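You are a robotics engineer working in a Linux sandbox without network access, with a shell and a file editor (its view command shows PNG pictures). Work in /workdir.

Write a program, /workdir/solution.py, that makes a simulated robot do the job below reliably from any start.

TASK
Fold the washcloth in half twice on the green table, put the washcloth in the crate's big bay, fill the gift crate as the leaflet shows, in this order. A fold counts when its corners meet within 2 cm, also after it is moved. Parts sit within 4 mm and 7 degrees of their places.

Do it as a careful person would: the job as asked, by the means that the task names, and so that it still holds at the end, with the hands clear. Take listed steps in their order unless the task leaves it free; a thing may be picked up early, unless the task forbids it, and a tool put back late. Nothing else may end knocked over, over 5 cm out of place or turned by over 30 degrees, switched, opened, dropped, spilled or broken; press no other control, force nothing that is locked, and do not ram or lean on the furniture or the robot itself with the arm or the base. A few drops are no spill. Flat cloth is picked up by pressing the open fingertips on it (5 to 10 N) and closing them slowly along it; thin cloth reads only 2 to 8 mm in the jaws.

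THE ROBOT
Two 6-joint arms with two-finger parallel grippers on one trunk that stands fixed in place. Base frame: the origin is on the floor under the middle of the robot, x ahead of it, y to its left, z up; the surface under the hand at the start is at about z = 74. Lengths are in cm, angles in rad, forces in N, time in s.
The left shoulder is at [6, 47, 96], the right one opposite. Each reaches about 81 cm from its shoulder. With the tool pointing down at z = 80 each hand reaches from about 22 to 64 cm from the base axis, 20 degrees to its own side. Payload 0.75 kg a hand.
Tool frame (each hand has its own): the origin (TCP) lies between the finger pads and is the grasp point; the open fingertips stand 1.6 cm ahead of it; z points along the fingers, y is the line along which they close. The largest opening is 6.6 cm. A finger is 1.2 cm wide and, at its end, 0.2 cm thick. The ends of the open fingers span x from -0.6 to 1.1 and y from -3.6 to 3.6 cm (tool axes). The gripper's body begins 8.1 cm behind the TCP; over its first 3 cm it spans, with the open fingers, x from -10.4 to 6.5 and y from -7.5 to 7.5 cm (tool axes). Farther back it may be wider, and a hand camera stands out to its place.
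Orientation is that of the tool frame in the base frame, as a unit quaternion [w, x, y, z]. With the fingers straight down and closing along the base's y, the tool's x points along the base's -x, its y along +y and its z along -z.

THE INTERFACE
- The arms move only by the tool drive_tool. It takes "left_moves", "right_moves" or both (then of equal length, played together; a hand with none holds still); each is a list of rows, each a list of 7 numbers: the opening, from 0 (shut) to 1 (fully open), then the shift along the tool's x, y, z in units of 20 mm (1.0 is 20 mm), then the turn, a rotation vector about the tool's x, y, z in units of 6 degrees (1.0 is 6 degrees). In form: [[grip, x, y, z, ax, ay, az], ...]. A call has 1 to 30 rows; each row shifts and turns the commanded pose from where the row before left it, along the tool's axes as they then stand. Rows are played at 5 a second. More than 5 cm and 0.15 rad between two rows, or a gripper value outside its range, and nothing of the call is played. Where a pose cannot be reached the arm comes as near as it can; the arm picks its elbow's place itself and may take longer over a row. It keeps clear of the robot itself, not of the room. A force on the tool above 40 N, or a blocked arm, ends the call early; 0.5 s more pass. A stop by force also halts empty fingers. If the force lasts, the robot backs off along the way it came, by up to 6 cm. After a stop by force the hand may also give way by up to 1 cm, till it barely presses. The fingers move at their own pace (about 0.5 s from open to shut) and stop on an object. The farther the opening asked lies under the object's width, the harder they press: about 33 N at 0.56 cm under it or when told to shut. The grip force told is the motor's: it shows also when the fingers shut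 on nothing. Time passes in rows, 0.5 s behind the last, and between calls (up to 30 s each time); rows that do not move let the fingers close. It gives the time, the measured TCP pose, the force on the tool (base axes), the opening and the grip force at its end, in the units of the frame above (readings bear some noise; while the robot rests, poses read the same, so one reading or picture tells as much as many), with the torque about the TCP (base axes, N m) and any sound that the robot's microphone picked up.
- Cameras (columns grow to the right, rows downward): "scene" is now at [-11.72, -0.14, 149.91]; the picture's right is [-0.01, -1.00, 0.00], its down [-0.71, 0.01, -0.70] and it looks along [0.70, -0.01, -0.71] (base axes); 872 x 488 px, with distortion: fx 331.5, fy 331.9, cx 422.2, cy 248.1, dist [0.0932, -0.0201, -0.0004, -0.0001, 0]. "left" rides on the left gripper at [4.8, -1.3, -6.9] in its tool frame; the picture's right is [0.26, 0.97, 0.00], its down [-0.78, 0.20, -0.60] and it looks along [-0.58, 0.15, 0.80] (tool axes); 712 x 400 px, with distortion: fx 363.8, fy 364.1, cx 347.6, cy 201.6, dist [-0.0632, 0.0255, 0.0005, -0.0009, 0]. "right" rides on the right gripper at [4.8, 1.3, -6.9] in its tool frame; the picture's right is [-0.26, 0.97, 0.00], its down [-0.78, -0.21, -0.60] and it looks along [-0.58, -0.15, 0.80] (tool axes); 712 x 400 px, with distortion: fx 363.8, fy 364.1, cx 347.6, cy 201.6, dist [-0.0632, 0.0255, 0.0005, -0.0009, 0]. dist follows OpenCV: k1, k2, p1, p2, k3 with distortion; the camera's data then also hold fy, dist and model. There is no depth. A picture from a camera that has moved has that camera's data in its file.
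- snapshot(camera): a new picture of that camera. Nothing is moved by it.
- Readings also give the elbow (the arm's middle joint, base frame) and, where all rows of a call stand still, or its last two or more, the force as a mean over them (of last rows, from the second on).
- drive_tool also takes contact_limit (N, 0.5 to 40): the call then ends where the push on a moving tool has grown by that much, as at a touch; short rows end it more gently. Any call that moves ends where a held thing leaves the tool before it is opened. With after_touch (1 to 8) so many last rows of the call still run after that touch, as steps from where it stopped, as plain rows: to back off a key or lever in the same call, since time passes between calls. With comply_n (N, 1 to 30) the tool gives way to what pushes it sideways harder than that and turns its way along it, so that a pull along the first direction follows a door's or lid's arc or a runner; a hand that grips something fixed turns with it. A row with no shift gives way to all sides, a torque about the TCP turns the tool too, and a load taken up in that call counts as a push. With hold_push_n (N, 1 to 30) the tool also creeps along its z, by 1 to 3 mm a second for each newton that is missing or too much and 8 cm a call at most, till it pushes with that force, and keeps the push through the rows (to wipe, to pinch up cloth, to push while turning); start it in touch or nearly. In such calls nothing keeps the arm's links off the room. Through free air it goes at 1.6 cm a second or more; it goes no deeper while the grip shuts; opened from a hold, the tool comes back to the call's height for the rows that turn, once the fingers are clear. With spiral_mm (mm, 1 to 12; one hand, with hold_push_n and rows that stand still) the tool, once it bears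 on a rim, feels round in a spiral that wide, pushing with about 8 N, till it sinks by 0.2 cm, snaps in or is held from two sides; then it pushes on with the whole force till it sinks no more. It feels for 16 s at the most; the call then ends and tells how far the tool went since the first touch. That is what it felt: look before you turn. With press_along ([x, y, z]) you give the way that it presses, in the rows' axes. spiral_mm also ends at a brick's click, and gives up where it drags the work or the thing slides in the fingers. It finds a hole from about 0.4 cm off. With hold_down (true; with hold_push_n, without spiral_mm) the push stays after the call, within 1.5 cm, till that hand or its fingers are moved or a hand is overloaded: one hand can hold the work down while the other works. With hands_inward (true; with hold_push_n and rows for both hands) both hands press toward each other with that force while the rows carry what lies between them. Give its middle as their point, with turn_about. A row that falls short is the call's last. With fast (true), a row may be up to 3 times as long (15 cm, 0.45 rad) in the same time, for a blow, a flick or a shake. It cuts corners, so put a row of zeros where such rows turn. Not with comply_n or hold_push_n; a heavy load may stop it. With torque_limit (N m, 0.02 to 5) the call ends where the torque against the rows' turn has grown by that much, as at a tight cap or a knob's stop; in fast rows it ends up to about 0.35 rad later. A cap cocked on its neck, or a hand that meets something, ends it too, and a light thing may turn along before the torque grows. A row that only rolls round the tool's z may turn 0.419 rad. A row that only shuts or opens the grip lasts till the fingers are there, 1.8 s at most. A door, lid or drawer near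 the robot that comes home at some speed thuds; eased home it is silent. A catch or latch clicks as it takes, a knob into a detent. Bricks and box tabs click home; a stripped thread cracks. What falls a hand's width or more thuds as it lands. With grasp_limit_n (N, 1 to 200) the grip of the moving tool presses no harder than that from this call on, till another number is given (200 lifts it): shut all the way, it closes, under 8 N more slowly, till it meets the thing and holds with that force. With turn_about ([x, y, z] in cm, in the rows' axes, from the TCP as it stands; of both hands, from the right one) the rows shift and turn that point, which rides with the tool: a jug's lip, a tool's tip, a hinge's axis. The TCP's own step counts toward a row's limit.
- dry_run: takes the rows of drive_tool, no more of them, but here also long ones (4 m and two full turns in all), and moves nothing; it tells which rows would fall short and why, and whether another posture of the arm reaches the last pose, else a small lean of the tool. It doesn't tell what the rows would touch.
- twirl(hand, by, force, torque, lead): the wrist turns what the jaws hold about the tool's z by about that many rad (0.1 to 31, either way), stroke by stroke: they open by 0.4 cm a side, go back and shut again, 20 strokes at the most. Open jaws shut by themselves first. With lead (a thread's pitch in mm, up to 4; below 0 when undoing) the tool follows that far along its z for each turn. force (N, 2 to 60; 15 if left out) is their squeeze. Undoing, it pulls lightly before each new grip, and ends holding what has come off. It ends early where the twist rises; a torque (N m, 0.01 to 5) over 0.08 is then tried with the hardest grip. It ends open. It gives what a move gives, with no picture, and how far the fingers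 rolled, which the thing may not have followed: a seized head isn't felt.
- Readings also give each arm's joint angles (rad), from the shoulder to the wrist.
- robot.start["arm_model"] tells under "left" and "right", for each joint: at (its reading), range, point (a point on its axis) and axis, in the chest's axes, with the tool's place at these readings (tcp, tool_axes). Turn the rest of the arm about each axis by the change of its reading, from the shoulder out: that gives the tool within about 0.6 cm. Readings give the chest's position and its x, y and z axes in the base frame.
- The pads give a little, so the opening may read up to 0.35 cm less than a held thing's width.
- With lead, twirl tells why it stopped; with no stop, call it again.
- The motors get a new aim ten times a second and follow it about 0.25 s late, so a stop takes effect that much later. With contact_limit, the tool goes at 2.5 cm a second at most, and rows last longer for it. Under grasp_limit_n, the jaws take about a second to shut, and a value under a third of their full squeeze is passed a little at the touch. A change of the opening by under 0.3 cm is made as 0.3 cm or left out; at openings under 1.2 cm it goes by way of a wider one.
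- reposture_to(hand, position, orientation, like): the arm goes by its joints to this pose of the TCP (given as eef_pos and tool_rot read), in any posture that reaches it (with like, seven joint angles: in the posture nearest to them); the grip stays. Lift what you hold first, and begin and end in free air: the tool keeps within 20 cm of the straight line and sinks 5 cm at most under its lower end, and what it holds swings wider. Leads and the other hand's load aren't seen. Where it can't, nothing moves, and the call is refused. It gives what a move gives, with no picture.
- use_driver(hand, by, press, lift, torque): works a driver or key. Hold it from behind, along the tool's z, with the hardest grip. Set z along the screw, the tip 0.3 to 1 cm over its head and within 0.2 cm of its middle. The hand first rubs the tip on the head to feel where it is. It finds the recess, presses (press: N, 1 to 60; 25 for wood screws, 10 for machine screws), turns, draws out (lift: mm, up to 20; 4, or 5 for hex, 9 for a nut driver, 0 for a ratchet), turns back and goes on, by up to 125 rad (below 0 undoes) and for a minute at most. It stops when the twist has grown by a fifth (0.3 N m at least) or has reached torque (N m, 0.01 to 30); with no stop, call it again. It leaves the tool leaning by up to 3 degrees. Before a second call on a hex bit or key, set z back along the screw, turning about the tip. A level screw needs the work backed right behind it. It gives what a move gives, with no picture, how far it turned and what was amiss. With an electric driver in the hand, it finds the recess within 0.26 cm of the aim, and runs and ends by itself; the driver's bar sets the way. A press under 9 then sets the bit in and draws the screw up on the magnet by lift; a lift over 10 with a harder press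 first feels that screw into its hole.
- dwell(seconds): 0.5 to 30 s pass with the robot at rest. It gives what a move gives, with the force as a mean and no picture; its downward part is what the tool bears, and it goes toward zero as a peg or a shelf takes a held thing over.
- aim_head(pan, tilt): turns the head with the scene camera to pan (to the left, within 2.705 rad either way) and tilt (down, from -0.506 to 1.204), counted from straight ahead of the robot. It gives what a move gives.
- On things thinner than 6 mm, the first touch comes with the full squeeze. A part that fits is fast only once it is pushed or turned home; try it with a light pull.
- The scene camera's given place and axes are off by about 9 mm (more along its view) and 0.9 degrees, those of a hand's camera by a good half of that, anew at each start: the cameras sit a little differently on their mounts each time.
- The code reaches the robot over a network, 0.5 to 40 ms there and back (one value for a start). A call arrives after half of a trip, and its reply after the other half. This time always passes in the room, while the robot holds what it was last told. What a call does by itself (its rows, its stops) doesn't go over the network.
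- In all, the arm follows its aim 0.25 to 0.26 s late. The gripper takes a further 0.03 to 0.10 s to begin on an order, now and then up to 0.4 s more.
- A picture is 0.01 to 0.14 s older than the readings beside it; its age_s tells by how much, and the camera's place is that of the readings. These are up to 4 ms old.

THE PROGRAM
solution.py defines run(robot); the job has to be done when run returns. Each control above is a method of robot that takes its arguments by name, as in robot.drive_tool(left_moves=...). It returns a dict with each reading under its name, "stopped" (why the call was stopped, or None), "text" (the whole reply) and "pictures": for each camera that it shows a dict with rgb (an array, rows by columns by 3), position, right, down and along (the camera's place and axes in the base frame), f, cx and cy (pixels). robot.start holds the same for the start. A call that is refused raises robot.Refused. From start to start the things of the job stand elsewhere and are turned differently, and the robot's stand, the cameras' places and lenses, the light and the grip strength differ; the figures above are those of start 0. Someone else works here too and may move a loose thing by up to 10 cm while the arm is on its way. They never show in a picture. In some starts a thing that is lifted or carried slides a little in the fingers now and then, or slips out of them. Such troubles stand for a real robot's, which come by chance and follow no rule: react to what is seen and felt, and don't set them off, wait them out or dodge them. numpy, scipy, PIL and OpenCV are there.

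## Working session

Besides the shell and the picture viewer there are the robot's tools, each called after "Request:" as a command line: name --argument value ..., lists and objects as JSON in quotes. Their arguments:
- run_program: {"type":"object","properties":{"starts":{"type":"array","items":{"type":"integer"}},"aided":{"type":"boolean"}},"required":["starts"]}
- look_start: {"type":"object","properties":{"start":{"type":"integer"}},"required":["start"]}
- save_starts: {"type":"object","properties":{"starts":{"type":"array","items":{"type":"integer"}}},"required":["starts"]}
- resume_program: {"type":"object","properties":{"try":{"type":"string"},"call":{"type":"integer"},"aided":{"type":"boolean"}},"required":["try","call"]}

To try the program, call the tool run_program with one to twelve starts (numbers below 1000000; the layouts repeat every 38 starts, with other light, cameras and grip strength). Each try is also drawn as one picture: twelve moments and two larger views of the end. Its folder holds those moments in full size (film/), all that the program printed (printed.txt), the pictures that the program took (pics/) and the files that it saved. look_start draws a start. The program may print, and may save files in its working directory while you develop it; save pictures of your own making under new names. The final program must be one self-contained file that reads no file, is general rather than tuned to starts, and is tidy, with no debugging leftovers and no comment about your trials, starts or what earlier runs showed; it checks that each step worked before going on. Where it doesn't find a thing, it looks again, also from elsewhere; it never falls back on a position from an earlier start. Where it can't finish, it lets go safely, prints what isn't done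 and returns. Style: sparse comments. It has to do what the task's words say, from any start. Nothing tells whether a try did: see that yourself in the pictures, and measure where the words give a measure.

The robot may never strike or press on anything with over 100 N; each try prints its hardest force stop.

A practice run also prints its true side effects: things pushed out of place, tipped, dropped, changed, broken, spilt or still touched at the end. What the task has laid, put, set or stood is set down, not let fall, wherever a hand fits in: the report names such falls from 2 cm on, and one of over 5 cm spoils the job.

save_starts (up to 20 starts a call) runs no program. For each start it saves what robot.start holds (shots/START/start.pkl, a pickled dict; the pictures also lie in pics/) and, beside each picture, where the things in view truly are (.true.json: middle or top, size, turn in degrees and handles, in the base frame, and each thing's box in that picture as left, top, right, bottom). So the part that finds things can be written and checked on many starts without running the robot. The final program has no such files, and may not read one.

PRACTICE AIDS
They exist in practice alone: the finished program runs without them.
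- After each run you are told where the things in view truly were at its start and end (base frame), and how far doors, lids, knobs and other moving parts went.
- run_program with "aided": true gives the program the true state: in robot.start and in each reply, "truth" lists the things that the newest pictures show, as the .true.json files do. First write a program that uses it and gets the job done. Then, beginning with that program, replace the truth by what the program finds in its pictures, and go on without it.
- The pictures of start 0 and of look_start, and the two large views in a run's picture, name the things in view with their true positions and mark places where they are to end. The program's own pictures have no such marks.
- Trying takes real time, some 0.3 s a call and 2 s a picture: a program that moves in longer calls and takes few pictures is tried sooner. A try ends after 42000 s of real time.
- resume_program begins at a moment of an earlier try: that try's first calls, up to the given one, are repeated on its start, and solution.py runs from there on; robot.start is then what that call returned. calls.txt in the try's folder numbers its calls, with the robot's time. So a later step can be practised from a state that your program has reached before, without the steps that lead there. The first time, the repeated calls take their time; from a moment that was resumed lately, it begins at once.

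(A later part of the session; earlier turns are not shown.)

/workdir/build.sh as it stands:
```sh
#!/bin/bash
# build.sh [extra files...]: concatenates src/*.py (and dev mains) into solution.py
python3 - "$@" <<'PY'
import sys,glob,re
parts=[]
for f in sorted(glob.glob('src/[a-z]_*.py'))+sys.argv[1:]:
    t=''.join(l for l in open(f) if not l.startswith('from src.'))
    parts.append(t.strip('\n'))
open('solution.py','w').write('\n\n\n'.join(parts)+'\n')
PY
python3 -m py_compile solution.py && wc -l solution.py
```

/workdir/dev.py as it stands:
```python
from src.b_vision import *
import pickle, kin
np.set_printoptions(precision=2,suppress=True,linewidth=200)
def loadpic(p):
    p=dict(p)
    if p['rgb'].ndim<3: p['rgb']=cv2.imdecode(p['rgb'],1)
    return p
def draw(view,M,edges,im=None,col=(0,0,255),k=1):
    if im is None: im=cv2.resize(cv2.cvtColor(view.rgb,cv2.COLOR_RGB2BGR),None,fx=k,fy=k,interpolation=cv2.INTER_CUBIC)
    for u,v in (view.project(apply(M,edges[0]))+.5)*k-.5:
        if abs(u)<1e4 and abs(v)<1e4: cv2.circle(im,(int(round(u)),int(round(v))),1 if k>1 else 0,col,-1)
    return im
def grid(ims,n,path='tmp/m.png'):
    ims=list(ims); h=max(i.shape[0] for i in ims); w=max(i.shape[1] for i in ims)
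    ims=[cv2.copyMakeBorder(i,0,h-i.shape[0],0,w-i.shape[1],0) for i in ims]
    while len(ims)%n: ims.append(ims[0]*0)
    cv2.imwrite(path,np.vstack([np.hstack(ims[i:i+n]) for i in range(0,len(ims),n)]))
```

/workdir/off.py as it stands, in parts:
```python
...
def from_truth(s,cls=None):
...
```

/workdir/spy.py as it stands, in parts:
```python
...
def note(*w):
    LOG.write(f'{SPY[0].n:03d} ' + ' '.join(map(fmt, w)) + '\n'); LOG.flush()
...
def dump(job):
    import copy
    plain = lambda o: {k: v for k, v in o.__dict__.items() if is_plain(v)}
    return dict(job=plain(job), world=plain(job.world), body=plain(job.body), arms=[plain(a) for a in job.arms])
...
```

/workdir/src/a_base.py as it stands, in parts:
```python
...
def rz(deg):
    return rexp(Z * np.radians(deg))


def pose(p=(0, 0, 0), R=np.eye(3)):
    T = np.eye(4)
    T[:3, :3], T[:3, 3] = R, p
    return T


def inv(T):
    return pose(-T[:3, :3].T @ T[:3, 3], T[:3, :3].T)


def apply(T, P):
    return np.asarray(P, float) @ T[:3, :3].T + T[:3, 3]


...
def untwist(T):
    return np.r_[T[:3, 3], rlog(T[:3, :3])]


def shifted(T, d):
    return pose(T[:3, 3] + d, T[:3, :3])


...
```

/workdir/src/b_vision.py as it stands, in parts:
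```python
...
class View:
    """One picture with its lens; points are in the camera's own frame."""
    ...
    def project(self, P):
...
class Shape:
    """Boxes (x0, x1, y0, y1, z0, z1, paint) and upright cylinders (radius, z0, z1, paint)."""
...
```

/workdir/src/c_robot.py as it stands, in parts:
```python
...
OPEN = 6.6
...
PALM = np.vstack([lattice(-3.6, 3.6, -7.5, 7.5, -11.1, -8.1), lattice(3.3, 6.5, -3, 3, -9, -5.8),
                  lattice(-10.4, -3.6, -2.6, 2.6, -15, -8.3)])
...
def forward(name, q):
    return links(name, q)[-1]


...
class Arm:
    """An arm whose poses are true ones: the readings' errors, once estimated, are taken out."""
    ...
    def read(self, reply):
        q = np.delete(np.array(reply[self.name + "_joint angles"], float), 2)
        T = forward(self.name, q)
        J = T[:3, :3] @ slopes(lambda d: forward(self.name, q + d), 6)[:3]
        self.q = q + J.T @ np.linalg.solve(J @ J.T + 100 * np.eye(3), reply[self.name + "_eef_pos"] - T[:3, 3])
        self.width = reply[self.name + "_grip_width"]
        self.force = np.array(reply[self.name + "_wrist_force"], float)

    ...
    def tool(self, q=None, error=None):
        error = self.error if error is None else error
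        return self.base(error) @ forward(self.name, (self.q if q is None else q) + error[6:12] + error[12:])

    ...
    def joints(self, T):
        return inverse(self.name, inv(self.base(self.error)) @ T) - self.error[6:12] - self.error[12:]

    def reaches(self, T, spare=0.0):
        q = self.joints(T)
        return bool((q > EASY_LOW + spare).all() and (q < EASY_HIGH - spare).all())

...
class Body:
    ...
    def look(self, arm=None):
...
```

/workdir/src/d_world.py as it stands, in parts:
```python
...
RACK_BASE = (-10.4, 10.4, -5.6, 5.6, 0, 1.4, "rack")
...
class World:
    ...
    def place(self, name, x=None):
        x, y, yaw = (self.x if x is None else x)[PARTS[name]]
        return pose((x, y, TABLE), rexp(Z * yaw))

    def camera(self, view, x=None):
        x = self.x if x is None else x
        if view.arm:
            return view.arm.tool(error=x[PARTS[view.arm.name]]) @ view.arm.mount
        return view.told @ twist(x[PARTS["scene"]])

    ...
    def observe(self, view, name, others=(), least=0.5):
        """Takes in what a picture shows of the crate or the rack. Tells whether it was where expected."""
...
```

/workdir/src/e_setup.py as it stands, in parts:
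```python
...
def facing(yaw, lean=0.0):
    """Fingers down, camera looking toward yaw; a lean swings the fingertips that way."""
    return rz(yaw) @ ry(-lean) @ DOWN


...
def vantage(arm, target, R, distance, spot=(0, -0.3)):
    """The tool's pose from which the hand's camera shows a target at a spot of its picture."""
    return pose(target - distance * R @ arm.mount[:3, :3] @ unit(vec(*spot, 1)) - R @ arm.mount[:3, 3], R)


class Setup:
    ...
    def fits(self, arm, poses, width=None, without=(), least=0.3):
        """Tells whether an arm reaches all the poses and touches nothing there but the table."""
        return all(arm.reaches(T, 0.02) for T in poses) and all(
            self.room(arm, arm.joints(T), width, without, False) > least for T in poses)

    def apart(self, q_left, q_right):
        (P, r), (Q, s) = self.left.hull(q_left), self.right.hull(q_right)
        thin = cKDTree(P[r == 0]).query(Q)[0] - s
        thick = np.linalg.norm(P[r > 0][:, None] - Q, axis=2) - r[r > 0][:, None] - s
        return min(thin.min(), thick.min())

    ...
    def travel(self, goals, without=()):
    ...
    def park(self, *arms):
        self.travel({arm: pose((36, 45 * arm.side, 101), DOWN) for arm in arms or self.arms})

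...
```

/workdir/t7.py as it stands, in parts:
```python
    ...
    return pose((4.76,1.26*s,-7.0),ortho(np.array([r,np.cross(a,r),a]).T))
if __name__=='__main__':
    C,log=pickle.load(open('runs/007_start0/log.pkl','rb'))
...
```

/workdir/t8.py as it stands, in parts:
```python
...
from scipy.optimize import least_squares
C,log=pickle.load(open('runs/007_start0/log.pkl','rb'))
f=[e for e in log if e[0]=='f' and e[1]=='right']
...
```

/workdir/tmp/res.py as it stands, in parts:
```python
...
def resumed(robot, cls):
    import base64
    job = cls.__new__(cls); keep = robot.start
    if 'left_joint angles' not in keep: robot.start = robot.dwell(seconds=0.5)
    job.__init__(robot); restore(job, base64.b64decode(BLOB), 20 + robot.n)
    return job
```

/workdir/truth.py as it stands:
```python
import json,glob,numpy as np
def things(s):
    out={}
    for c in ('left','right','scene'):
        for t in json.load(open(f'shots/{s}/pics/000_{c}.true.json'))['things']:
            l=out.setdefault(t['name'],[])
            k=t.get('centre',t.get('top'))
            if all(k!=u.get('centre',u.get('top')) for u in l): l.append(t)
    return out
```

View /workdir/tmp/m.png

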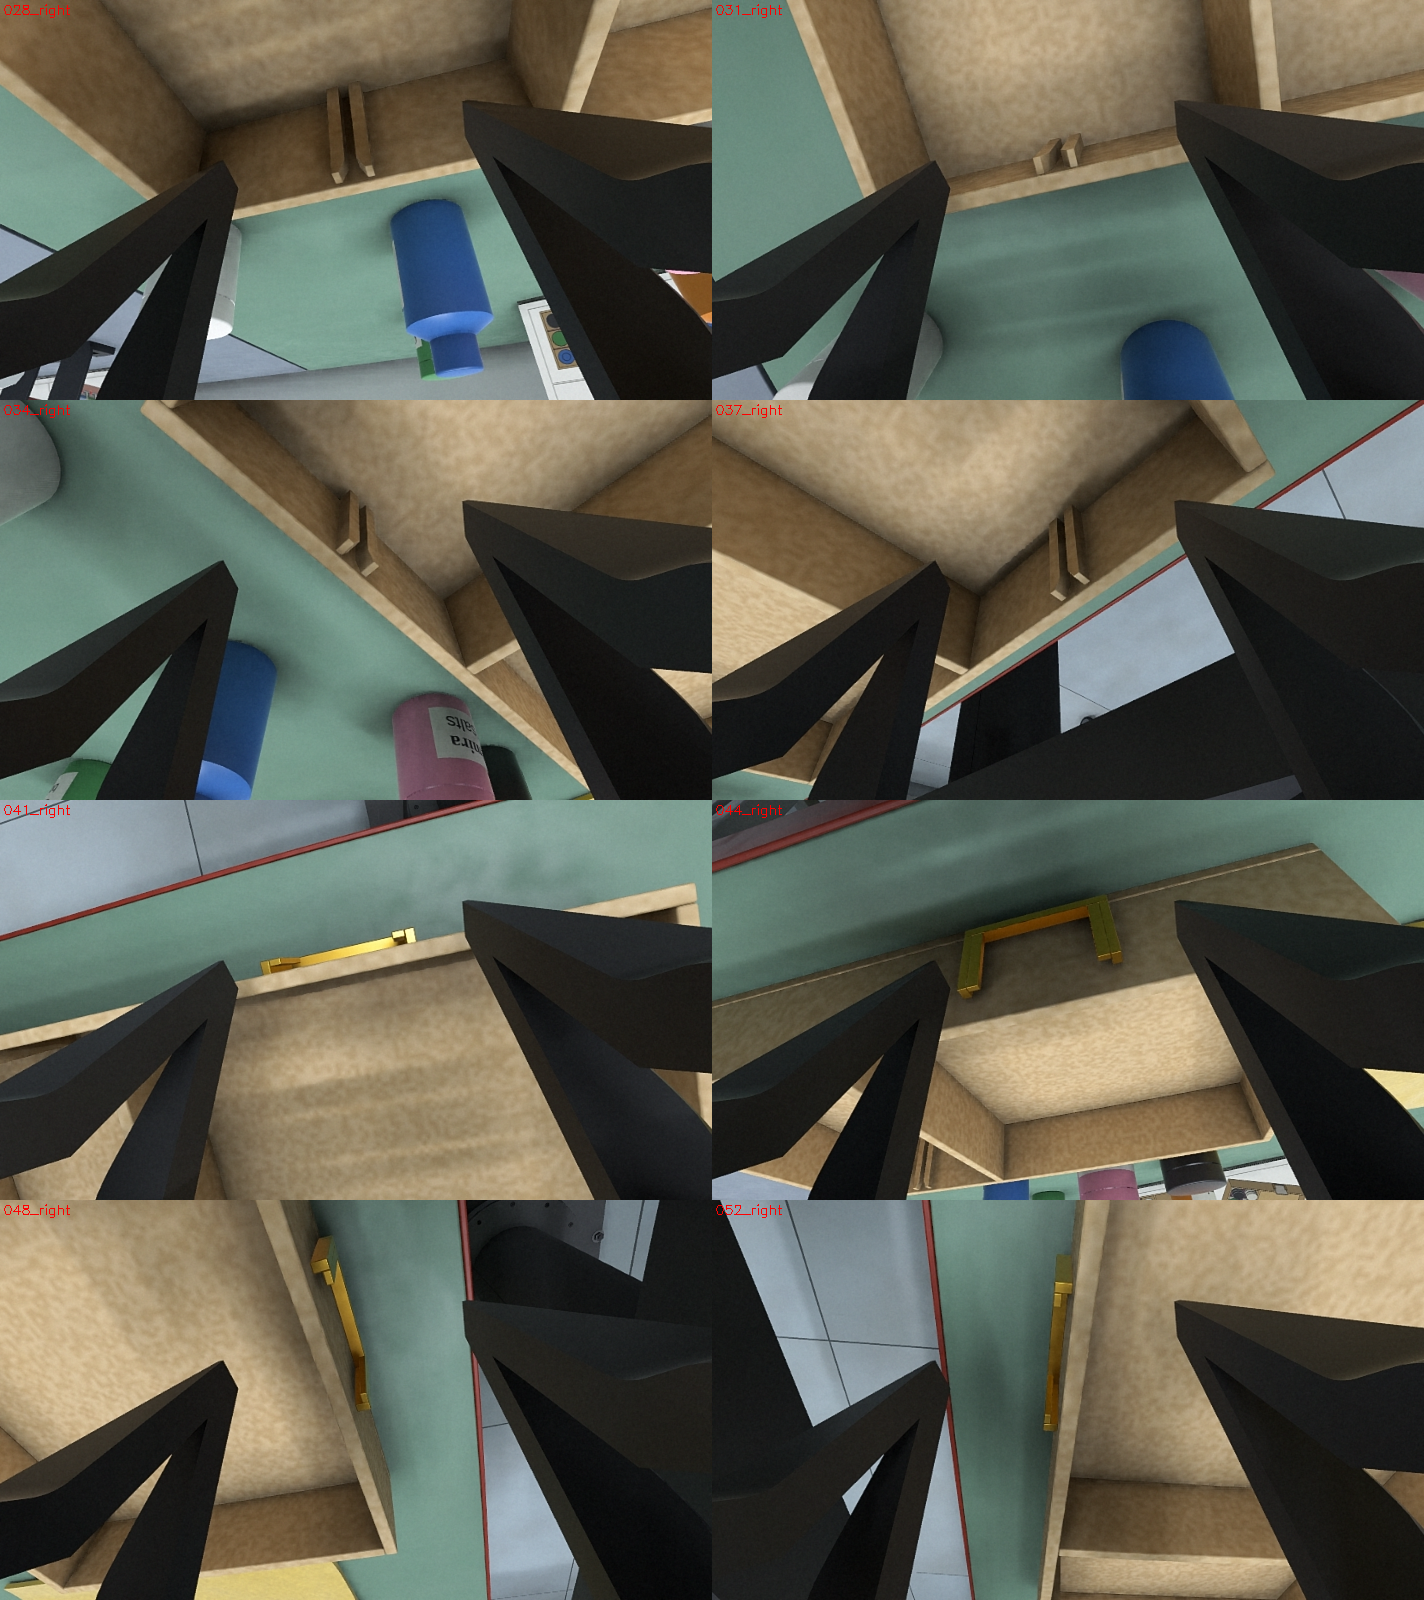

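```bash
cd /workdir && cat > rect.py <<'E'
from off import *
from dev import grid
S=pickle.load(open('runs/032_start0/shots.pkl','rb'))
def view(i):
    n,C,f,c,dist,png=S[i]; v=View(dict(rgb=cv2.imdecode(png,1),f=f[0],fy=f[1],cx=c[0]+.5,cy=c[1]+.5,dist=dist,right=X,down=Y,along=Z,position=0*X)); return v,C
def rect(i,axis,at,u,v_,k=90,gain=1.3):
    """plane axis=at; u,v ranges along the other axes"""
    v,C=view(i); ax=[a for a in range(3) if a!=axis]
    U,V=np.meshgrid(np.arange(u[0],u[1],1/k),np.arange(v_[1],v_[0],-1/k)); P=np.zeros(U.shape+(3,)); P[...,axis]=at; P[...,ax[0]]=U; P[...,ax[1]]=V
    uv=v.project(apply(inv(C),P)).astype(np.float32); im=cv2.remap(v.rgb,uv,None,cv2.INTER_CUBIC)
    im=np.ascontiguousarray((255*(im/255)**(1/gain)).astype(np.uint8)[...,::-1])
    for a in np.arange(np.ceil(u[0]*2)/2,u[1],.5):
        x=int(round((a-u[0])*k))
        for b in np.arange(np.ceil(v_[0]*2)/2,v_[1],.5): cv2.circle(im,(x,int(round((v_[1]-b)*k))),1,(255,0,0),-1)
        if a%1==0: cv2.putText(im,'%d'%a,(x-8,im.shape[0]-4),0,.4,(0,0,255),1)
    for b in np.arange(np.ceil(v_[0]),v_[1]): cv2.putText(im,'%d'%b,(2,int((v_[1]-b)*k)+4),0,.4,(0,0,255),1)
    cv2.putText(im,f'{i} {"xyz"[axis]}={at}',(30,12),0,.45,(255,255,255),1); return im
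if __name__=='__main__':
    print([(i,s[0],s[1][:3,3].round(1).tolist()) for i,s in enumerate(S)])
    grid([rect(0,0,9.1,(-11.7,-8.5),(0,5.6)),rect(0,0,9.6,(-11.7,-8.5),(0,5.6)),rect(2,2,4.4,(7.9,11.1),(-12.9,-7.3)),rect(3,2,4.4,(7.9,11.1),(-12.9,-7.3)),rect(5,0,-9.1,(-11.7,-8.5),(0,5.6))],5)
E
python3 rect.py
```

```text
[(0, 'crate', [-0.3, -8.5, 12.6]), (1, 'rack', [4.6, -4.3, 12.8]), (2, 'crate', [7.4, -8.3, 16.7]), (3, 'crate', [5.3, -14.4, 15.2]), (4, 'rack', [8.7, -10.2, 13.0]), (5, 'crate', [-2.6, -15.9, 14.3]), (6, 'rack', [7.7, -3.8, 15.9]), (7, 'crate', [-9.8, 8.2, 17.0]), (8, 'rack', [-1.4, -11.9, 13.8]), (9, 'crate', [-19.2, 8.4, 12.7]), (10, 'rack', [0.6, 1.1, 15.9]), (11, 'crate', [-12.2, 0.5, 14.9]), (12, 'rack', [-14.6, -1.7, 13.9]), (13, 'crate', [-10.8, 12.4, 14.8]), (14, 'rack', [16.4, 2.0, 14.7])]
```

View /workdir/tmp/m.png

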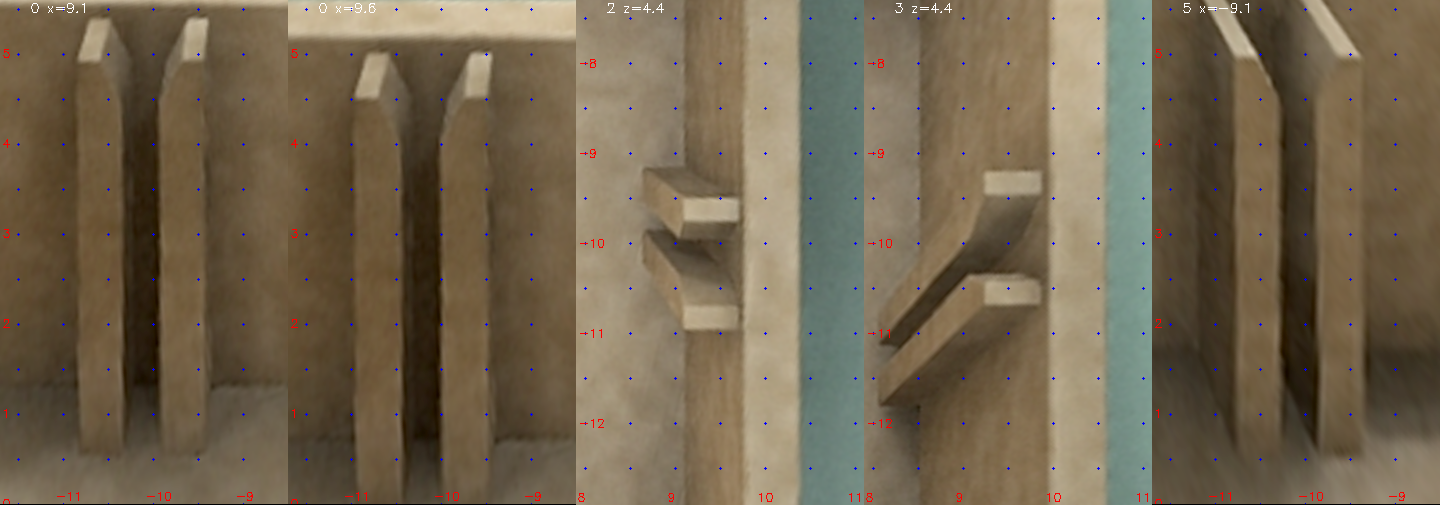

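```bash
cd /workdir && cat > t23.py <<'E'
from rect import *
grid([rect(9,0,-10.8,(2,10),(0,5.4),80,1.7),rect(9,0,-10.2,(2,10),(0,5.4),80,1.7),
 cv2.rotate(rect(7,2,3.5,(-11.6,-9.4),(2,10),80),cv2.ROTATE_90_CLOCKWISE),cv2.rotate(rect(11,2,3.5,(-11.6,-9.4),(2,10),80),cv2.ROTATE_90_CLOCKWISE),cv2.rotate(rect(13,2,3.5,(-11.6,-9.4),(2,10),80),cv2.ROTATE_90_CLOCKWISE)][:2],2)
a=cv2.imread('tmp/m.png')
b=np.hstack([rect(i,2,3.5,(-11.7,-9.4),(2,10),80) for i in (7,11,13,9)]+[rect(i,2,1.0,(-11.7,-9.4),(2,10),80) for i in (7,11,13)])
W=max(a.shape[1],b.shape[1]); cv2.imwrite('tmp/m.png',np.vstack([np.pad(x,((0,0),(0,W-x.shape[1]),(0,0))) for x in (a,b)]))
E
python3 t23.py
```

```text
(no output)
```

View /workdir/tmp/m.png

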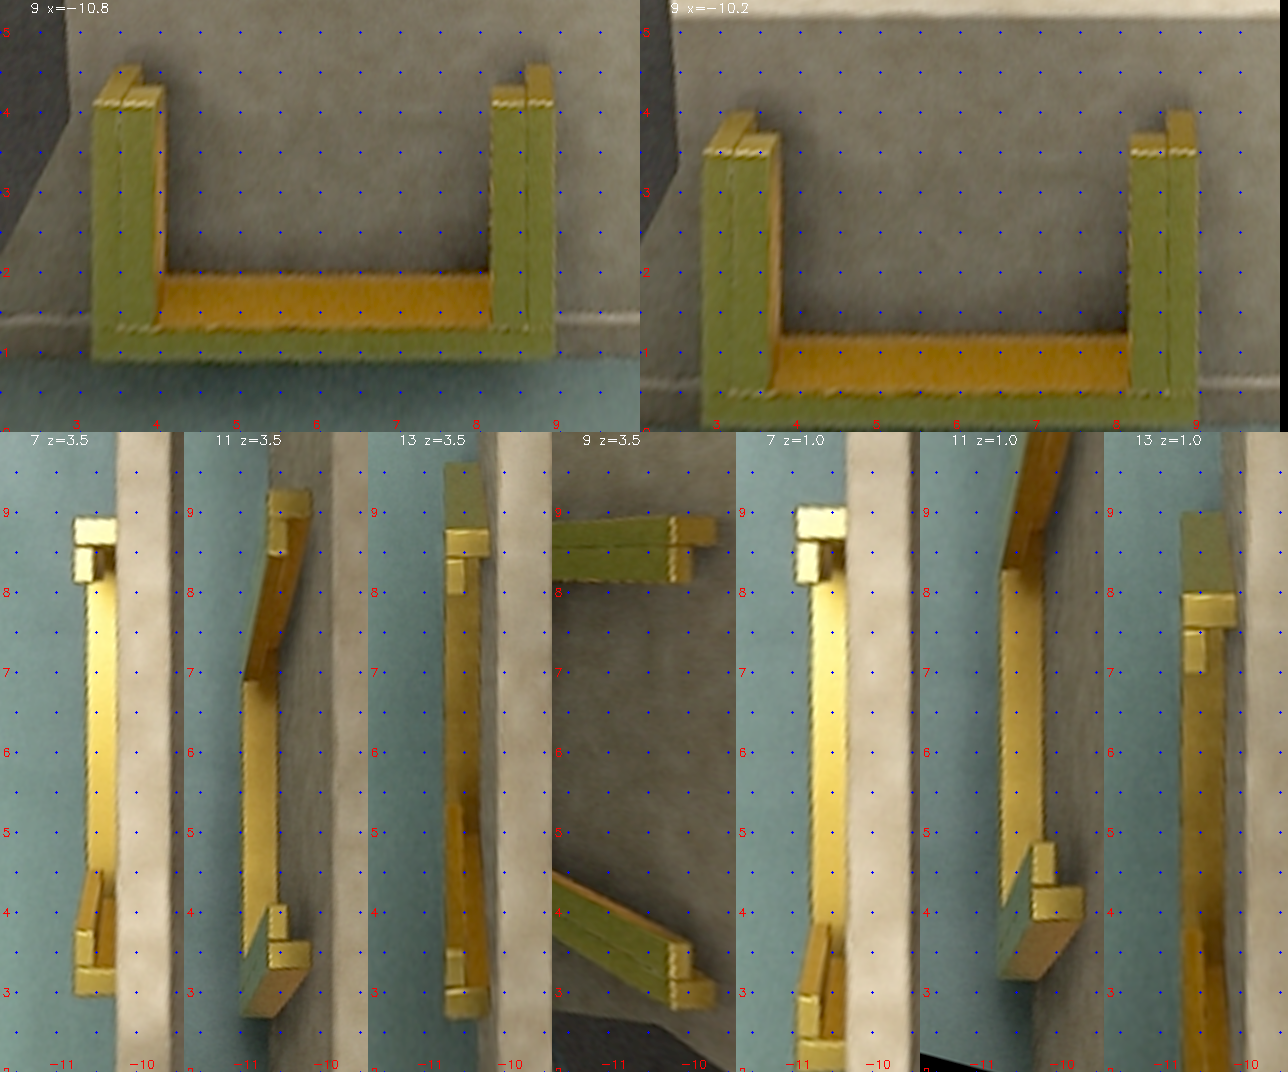

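```bash
cd /workdir && cat > t23.py <<'E'
from rect import *
def stack(rows):
    rows=[np.hstack([np.pad(x,((0,max(y.shape[0] for y in r)-x.shape[0]),(0,4),(0,0))) for x in r]) for r in rows]
    W=max(x.shape[1] for x in rows); cv2.imwrite('tmp/m.png',np.vstack([np.pad(x,((0,4),(0,W-x.shape[1]),(0,0))) for x in rows]))
if __name__=='__main__':
  stack([[rect(1,1,4.35,(-5,11),(0,5.3),70,1.6),rect(4,1,-2.3,(4,10.5),(0,6.5),50)],[rect(8,1,-4.65,(-10.5,4),(0,5.3),70,1.6),rect(6,2,6,(4,10.5),(-4,-1),60)],[rect(10,2,4.6,(-10.5,10.5),(3,6),65,1.6)],[rect(12,0,-9.5,(-6,6),(0,5.3),58,1.6),rect(14,0,9.5,(-6,6),(0,6.3),50,1.6)]])
E
python3 t23.py
```

```text
(no output)
```

View /workdir/tmp/m.png

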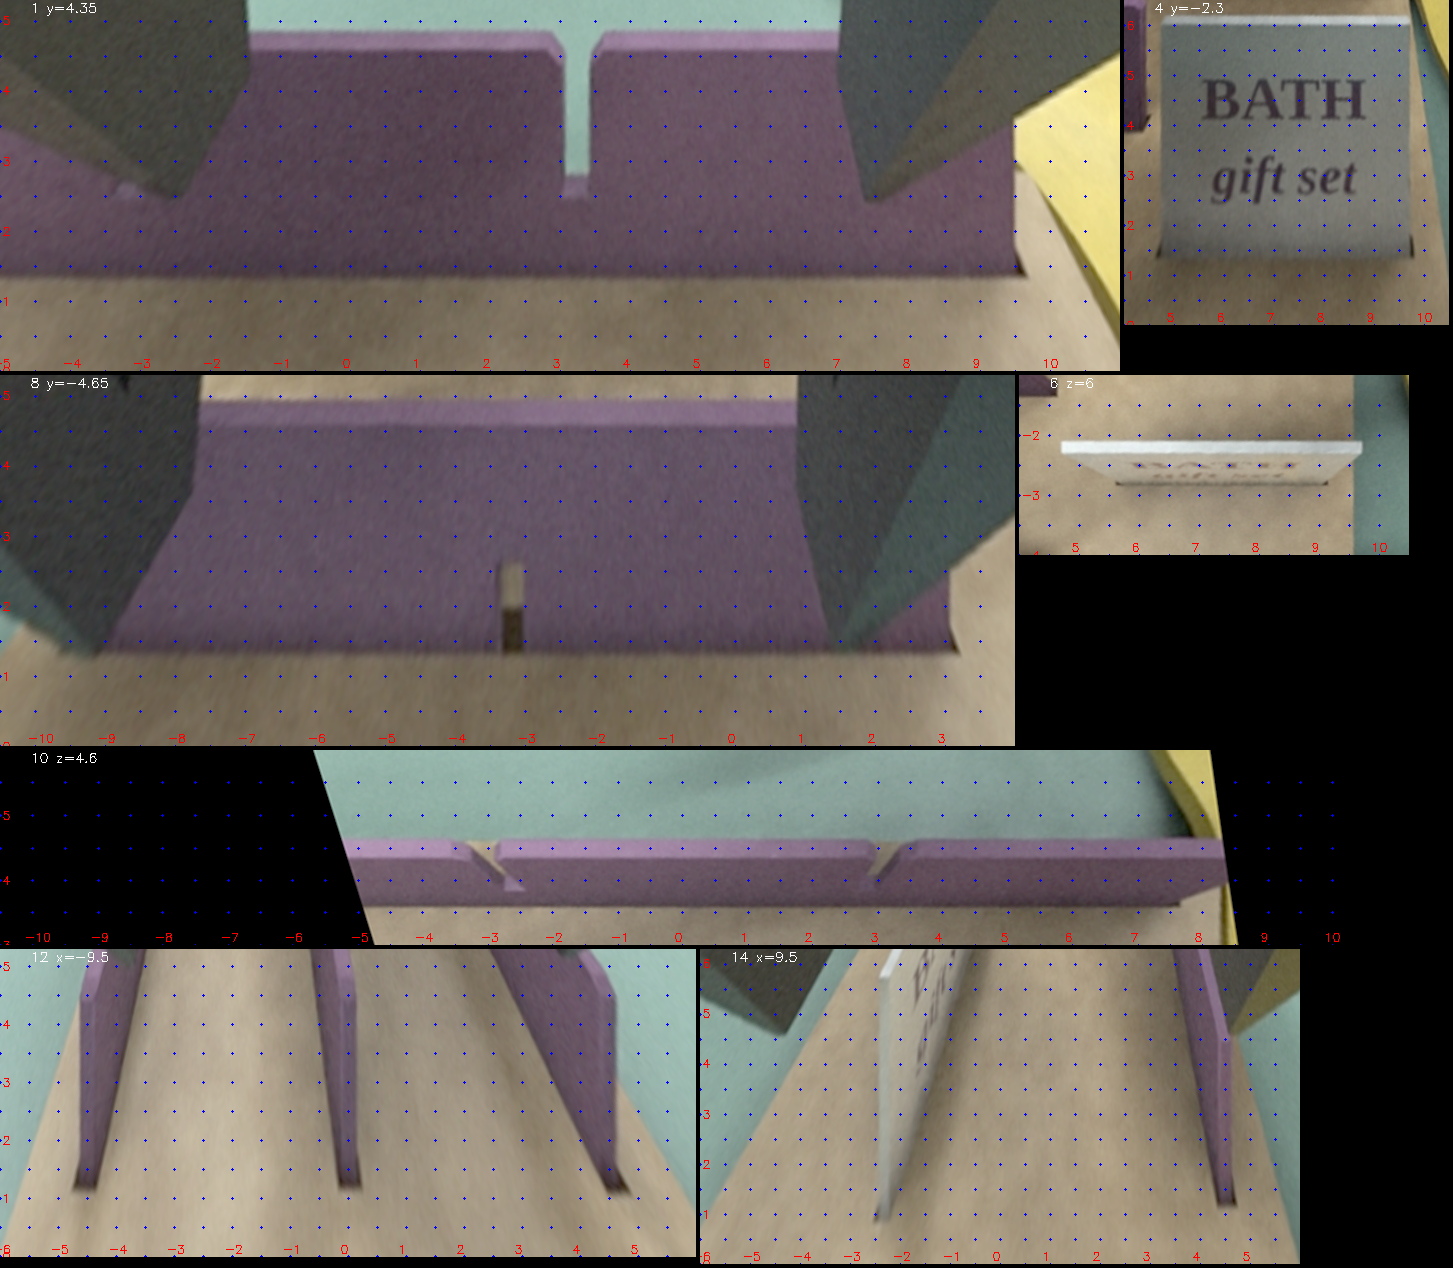

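```bash
cd /workdir
cat > t24.py <<'E'
from off import *
job,t=from_truth(0,Folding); L,R=job.arms
def G(x,z,lean,yaw): return pose((x,0,z),facing(yaw,lean))
for name,(xl,zl),(xr,zr),Ln in (('long',(-8,3.4),(.75,3.9),19),('short',(-4.9,3.4),(3.2,3.9),12.6),('card',(-1.9,3.4),None or (1.3,5.4),5)):
    print(name)
    for ll in (35,45,50,55,60,65):
        o=[]
        for lr in (0,10,20,30,40):
            P=pose((34,2+xr,79),rz(-90)); a,b=P@G(xl,zl,ll,0),P@G(xr,zr,lr,180)
            L.opening,R.opening=.3,2.5
            o.append('%.1f%s'%(job.apart(L.joints(a),R.joints(b)),'' if L.reaches(a) and R.reaches(b) else '!'))
        print(ll,o)
slots={'long':(0,4.5,19,3.4,1.5),'s1':(-3.2,0,12.6,3.4,1.4),'s2':(-3.2,-4.5,12.6,3.4,1.4),'card':(7.2,-2.2,5,3.4,.6)}
for s in range(38):
    job,t=from_truth(s,Folding); L=job.left; A=job.world.place('rack'); o=[]
    job.world.shapes['rack']=Shape([RACK_BASE])
    for n,(x,y,Ln,z,ins) in slots.items():
        r=''
        for yaw in (0,180):
            T=A@pose((x,y,.4),rz(yaw))@G(-Ln/2+ins,z,55 if n=='card' else 50,0)
            r+=str(int(job.fits(L,[T,T@pose(-6*Z),shifted(T,3*Z)],2.4,least=.5)))
        o.append(r)
    print(s,' '.join(o),end=' | ' if s%5<4 else '\n')
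E
python3 t24.py
```

```text
long
35 ['0.0', '0.2', '0.2', '0.2', '2.5']
45 ['0.2', '0.3', '0.8', '2.4', '4.6']
50 ['0.3', '0.2', '2.0', '3.6', '5.7']
55 ['0.3!', '1.3!', '3.0!', '4.7!', '5.7!']
60 ['0.5!', '2.4!', '4.0!', '5.8!', '5.6!']
65 ['1.5!', '3.5!', '5.1!', '5.8!', '5.6!']
short
35 ['-0.1', '0.2', '0.3', '0.5', '1.9']
45 ['0.1', '0.2', '0.2', '1.8', '4.0']
50 ['0.0', '0.5', '1.3', '2.9', '5.1']
55 ['0.4!', '0.6!', '2.5!', '4.1!', '5.0!']
60 ['0.5!', '1.8!', '3.4!', '5.2!', '5.0!']
65 ['0.8!', '2.9!', '4.4!', '5.2!', '5.0!']
card
35 ['-4.1', '-2.2', '-0.3', '0.1', '0.0']
45 ['-2.2', '-0.2', '0.1', '0.4', '0.9']
50 ['-1.2', '0.2', '0.1', '0.5', '1.1']
55 ['-0.1!', '0.1!', '0.1!', '0.4!', '1.1!']
60 ['0.2!', '0.2!', '0.5!', '1.1!', '1.1!']
65 ['0.0!', '0.5!', '0.6!', '1.1!', '1.1!']
0 11 11 11 01 | 1 11 11 11 01 | 2 11 11 11 01 | 3 11 11 11 01 | 4 00 00 00 00
5 10 01 00 00 | 6 10 11 11 00 | 7 11 11 01 01 | 8 11 11 11 01 | 9 11 11 10 00
10 11 11 11 01 | 11 11 11 00 01 | 12 11 11 11 01 | 13 10 11 11 00 | 14 00 01 00 00
15 11 11 01 01 | 16 00 01 00 00 | 17 11 11 11 01 | 18 11 11 11 01 | 19 10 01 01 00
20 10 11 01 00 | 21 11 01 01 01 | 22 11 11 10 00 | 23 11 11 11 01 | 24 11 11 11 01
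25 00 00 00 00 | 26 10 11 01 01 | 27 11 11 11 01 | 28 11 11 11 01 | 29 11 11 11 00
30 11 11 11 01 | 31 11 11 11 01 | 32 11 11 10 00 | 33 10 11 11 00 | 34 10 11 11 01
35 11 11 11 01 | 36 10 11 11 00 | 37 11 11 11 01 | 
```

```bash
cd /workdir && cat > t25.py <<'E'
from off import *
from dev import grid
C,log=pickle.load(open('runs/007_start0/log.pkl','rb'))
ims=[]
for tag,hand,r,p in log:
    if tag[0]!='g': continue
    p=dict(p); p['rgb']=cv2.imdecode(p['rgb'],1) if p['rgb'].ndim<3 else p['rgb']; v=View(p); im=np.ascontiguousarray((255*(v.rgb[...,::-1]/255)**.6).astype(np.uint8))
    for o in ('left','right'):
        if o==hand: continue
        a=Arm(o); a.read(r); T=a.tool()
        Cc=apply(inv(v.told),apply(T,PALM)); uv=v.project(Cc[Cc[:,2]>2])
        for u in uv: cv2.circle(im,tuple(u.astype(int).tolist()),1,(0,0,255),-1)
    cv2.putText(im,f'{tag} {hand}',(5,15),0,.5,(255,0,0),1); ims.append(im)
print(len(ims)); grid(ims[:6],2)
E
python3 t25.py
```

```text
2
```

View /workdir/tmp/m.png

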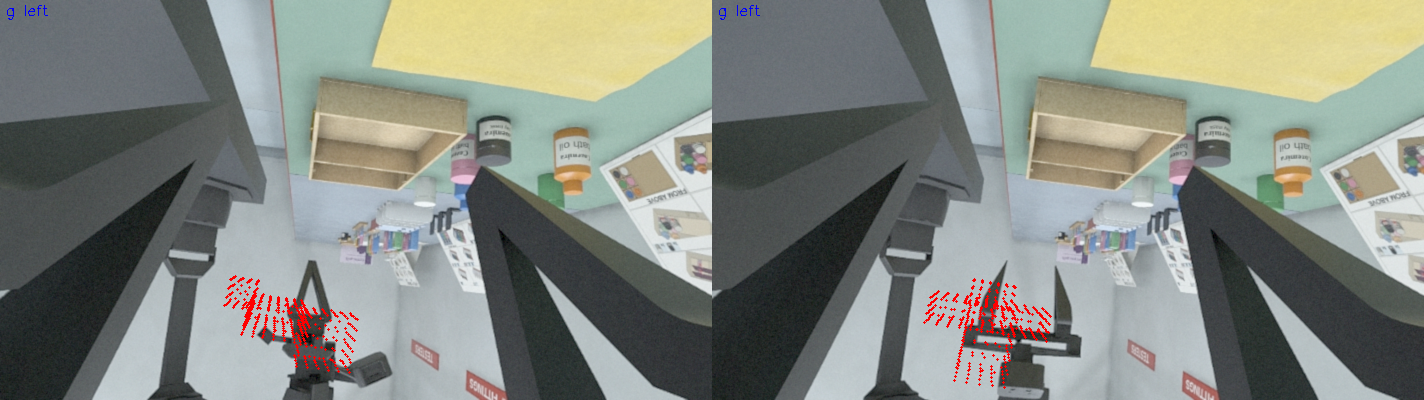

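```bash
cd /workdir && sed -n 76,90p cl.py | cut -c1-250; cat > m21.py <<'E'
def G(x,z,lean,yaw): return pose((x,0,z),facing(yaw,lean))
@guarded
def run(robot):
    job=resumed(robot,Setup); b=job.body; w=job.world; L,R=job.arms; shots=[]
    for yaw in (0,90):
        T=pose((38,-9,84),facing(yaw,0)); R.opening=2.5
        job.travel({R:T,L:vantage(L,apply(T,(-1,0,-7)),facing(-90,50),27,(0,-.17))})
        v=b.look(L); w.observe(v,'crate')
        shots.append(('hand',inv(R.tool())@w.camera(v),v.f,v.c,v.dist,cv2.imencode('.png',v.rgb)[1]))
    pickle.dump(shots,open('shots.pkl','wb'))
    for sl,sr in ((1,1),(-1,1),(1,-1),(-1,-1)):
        def pair(d,splay):
            P=pose((34,0,84),rz(-90))
            return P@G(-d,0,sl*splay/2,90-90*sl),P@G(0,0,sr*splay/2,90+90*sr)
        job.park(); L.opening,R.opening=.3,2.0
        a,c=pair(22,70); job.travel({L:a,R:c})
        for d in (3.5,8,12):
            keys=[pair(d+10,100),pair(d,100)]+[pair(d,s) for s in range(96,0,-4)]
            moves={}
            for i,arm in enumerate(job.arms):
                A=forward(arm.name,arm.q); rows=[]
                for k in keys:
                    B=forward(arm.name,arm.joints(k[i])); e=untwist(inv(A)@B); A=B
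                    rows.append([arm.opening/OPEN,*(e[:3]/2).tolist(),*(e[3:]/np.radians(6)).tolist()])
                moves[arm.name+'_moves']=rows
            note(sl,sr,d,robot.dry_run(**moves)['text'][:400].replace('\n',' '))
            note([f'{s}:{job.apart(L.joints(pair(d,s)[0]),R.joints(pair(d,s)[1])):.1f}' for s in range(96,0,-8)])
E
./build.sh spy.py tmp/res.py m21.py
```

```text
def dry(job,keys):
    moves={}
    for a,Ts in keys.items():
        A=a.command; rows=[]
        for T in Ts:
            B=forward(a.name,a.joints(T)); d=untwist(inv(A)@B); A=B
            rows.append(np.r_[a.opening/OPEN,d[:3]/2,d[3:]/np.radians(6)].tolist())
        moves[a.name+'_moves']=rows
    return job.body.robot.dry_run(**moves)
1354 solution.py
```

Request:
resume_program --try "runs/031_start0" --call 20

```text
start 0: the program ran to its end; ended at 71 s after 24 calls; force stops 0; side effects: none; picture: runs/033_start0/film.png
truly, at the start (base frame, cm): washcloth middle [48.6, 6.9, 74.4], its own corners [[33.4, 21.1, 74.3], [34.1, -8.1, 74.3], [63.3, -7.2, 74.4], [63.1, 21.8, 74.3]], 98% lying open; green table top [65.5, -3.0, 74.0], turned -90.0 degrees; crate's big bay top [38.3, -23.3, 74.6], turned -90.0 degrees; long divider middle [42.2, 31.2, 76.5], turned -108.0 degrees; short divider middle [38.9, 35.6, 76.5], turned -108.0 degrees; short divider middle [34.6, 37.0, 76.5], turned -108.0 degrees; gift card middle [33.6, 26.4, 77.2], turned -108.0 degrees; bath oil bottle middle [68.2, -17.7, 78.9], turned -158.0 degrees; bath foam bottle middle [60.2, -37.6, 78.9], turned 52.0 degrees; bath salt jar middle [54.5, -25.8, 77.7], turned -105.0 degrees; body scrub jar middle [79.8, -38.2, 77.7], turned 30.0 degrees; body butter jar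 middle [56.4, -52.3, 77.2], turned 41.0 degrees; clay mask jar middle [55.2, -18.2, 77.2], turned -180.0 degrees; lane divider middle [61.0, -80.5, 76.9], turned -90.0 degrees; lane divider middle [61.0, -85.5, 76.9], turned -90.0 degrees; divider rack middle [37.9, 32.6, 74.7], turned -108.0 degrees
truly, at the end (base frame, cm): washcloth middle [48.6, 6.9, 74.4], its own corners [[33.4, 21.1, 74.3], [34.1, -8.1, 74.3], [63.3, -7.2, 74.4], [63.1, 21.8, 74.3]], 98% lying open; green table top [65.5, -3.0, 74.0], turned -90.0 degrees; crate's big bay top [38.3, -23.3, 74.6], turned -90.0 degrees; long divider middle [42.2, 31.2, 76.5], turned -108.0 degrees; short divider middle [38.9, 35.6, 76.5], turned -108.0 degrees; short divider middle [34.6, 37.0, 76.5], turned -108.0 degrees; gift card middle [33.6, 26.4, 77.2], turned -108.0 degrees; bath oil bottle middle [68.2, -17.7, 78.9], turned -158.0 degrees; bath foam bottle middle [60.2, -37.6, 78.9], turned 52.0 degrees; bath salt jar middle [54.5, -25.8, 77.7], turned -105.0 degrees; body scrub jar middle [79.8, -38.2, 77.7], turned 30.0 degrees; body butter jar middle [56.4, -52.3, 77.2], turned 41.0 degrees; clay mask jar middle [55.2, -18.2, 77.2], turned -180.0 degrees; divider rack middle [37.9, 32.6, 74.7], turned -108.0 degrees; gift crate middle [38.0, -30.0, 76.6], turned -90.0 degrees
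```

```bash
cd /workdir && d=$(ls -d runs/* | tail -1) && echo $d && cut -c1-330 $d/log.txt; cat > t26.py <<'E'
import rect,t23,pickle
rect.S=pickle.load(open('runs/033_start0/shots.pkl','rb'))
t23.stack([[rect.rect(0,1,0,(-13,9),(-21,3),32,1.9),rect.rect(1,0,0,(-9,9),(-21,3),32,1.9)]])
E
python3 t26.py
```

```text
runs/033_start0
022 observe crate left 0.78 [ 0.25 -0.32  0.4  -0.01 -0.    0.  ]
024 observe crate left 0.74 [ 0.05  0.29 -0.22  0.   -0.    0.  ]
027 1 1 3.50 every row is in reach
027 (96:0.7 88:0.1 80:0.0 72:0.2 64:0.2 56:-0.1 48:-1.8 40:-3.2 32:-4.1 24:-3.8 16:-4.0 8:-3.7)
028 1 1 8 every row is in reach
028 (96:4.9 88:4.6 80:2.7 72:0.9 64:0.6 56:0.1 48:0.1 40:0.2 32:-0.3 24:-1.7 16:-3.3 8:-3.9)
029 1 1 12 every row is in reach
029 (96:8.8 88:8.6 80:6.7 72:4.9 64:3.2 56:1.4 48:0.2 40:0.0 32:0.1 24:0.0 16:0.2 8:-1.1)
032 -1 1 3.50 every row is in reach
032 (96:0.6 88:0.6 80:0.7 72:0.7 64:0.8 56:-0.1 48:-1.8 40:-3.2 32:-4.1 24:-3.8 16:-4.0 8:-3.7)
033 -1 1 8 left hand would fall short: row 21 (row 21: the arm would meet the other arm; short by 0.2 cm and 0.07 rad; another posture of the arm reaches the last pose)
033 (96:4.7 88:4.7 80:4.8 72:4.7 64:3.2 56:1.8 48:1.0 40:0.8 32:-0.3 24:-1.7 16:-3.3 8:-3.9)
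034 -1 1 12 every row is in reach
034 (96:8.6 88:8.7 80:8.8 72:7.9 64:6.6 56:5.2 48:3.7 40:2.2 32:0.8 24:0.5 16:0.4 8:-1.1)
037 1 -1 3.50 every row is in reach
037 (96:0.6 88:0.6 80:0.7 72:0.7 64:0.8 56:-0.1 48:-1.8 40:-3.2 32:-4.1 24:-3.8 16:-4.0 8:-3.7)
038 1 -1 8 every row is in reach
038 (96:4.7 88:4.7 80:4.8 72:4.7 64:3.2 56:1.8 48:1.0 40:0.8 32:-0.3 24:-1.7 16:-3.3 8:-3.9)
039 1 -1 12 every row is in reach
039 (96:8.6 88:8.7 80:8.8 72:7.9 64:6.6 56:5.2 48:3.7 40:2.2 32:0.8 24:0.5 16:0.4 8:-1.1)
042 -1 -1 3.50 every row is in reach
042 (96:0.6 88:0.6 80:0.6 72:0.2 64:0.2 56:0.2 48:0.0 40:0.0 32:-0.6 24:-1.4 16:-1.9 8:-3.7)
043 -1 -1 8 every row is in reach
043 (96:4.5 88:4.5 80:4.6 72:4.3 64:3.1 56:2.0 48:0.8 40:0.2 32:0.1 24:0.2 16:0.2 8:0.1)
044 -1 -1 12 every row is in reach
044 (96:8.4 88:8.5 80:8.6 72:8.3 64:7.1 56:6.0 48:4.8 40:3.8 32:2.7 24:1.7 16:0.7 8:0.0)
```

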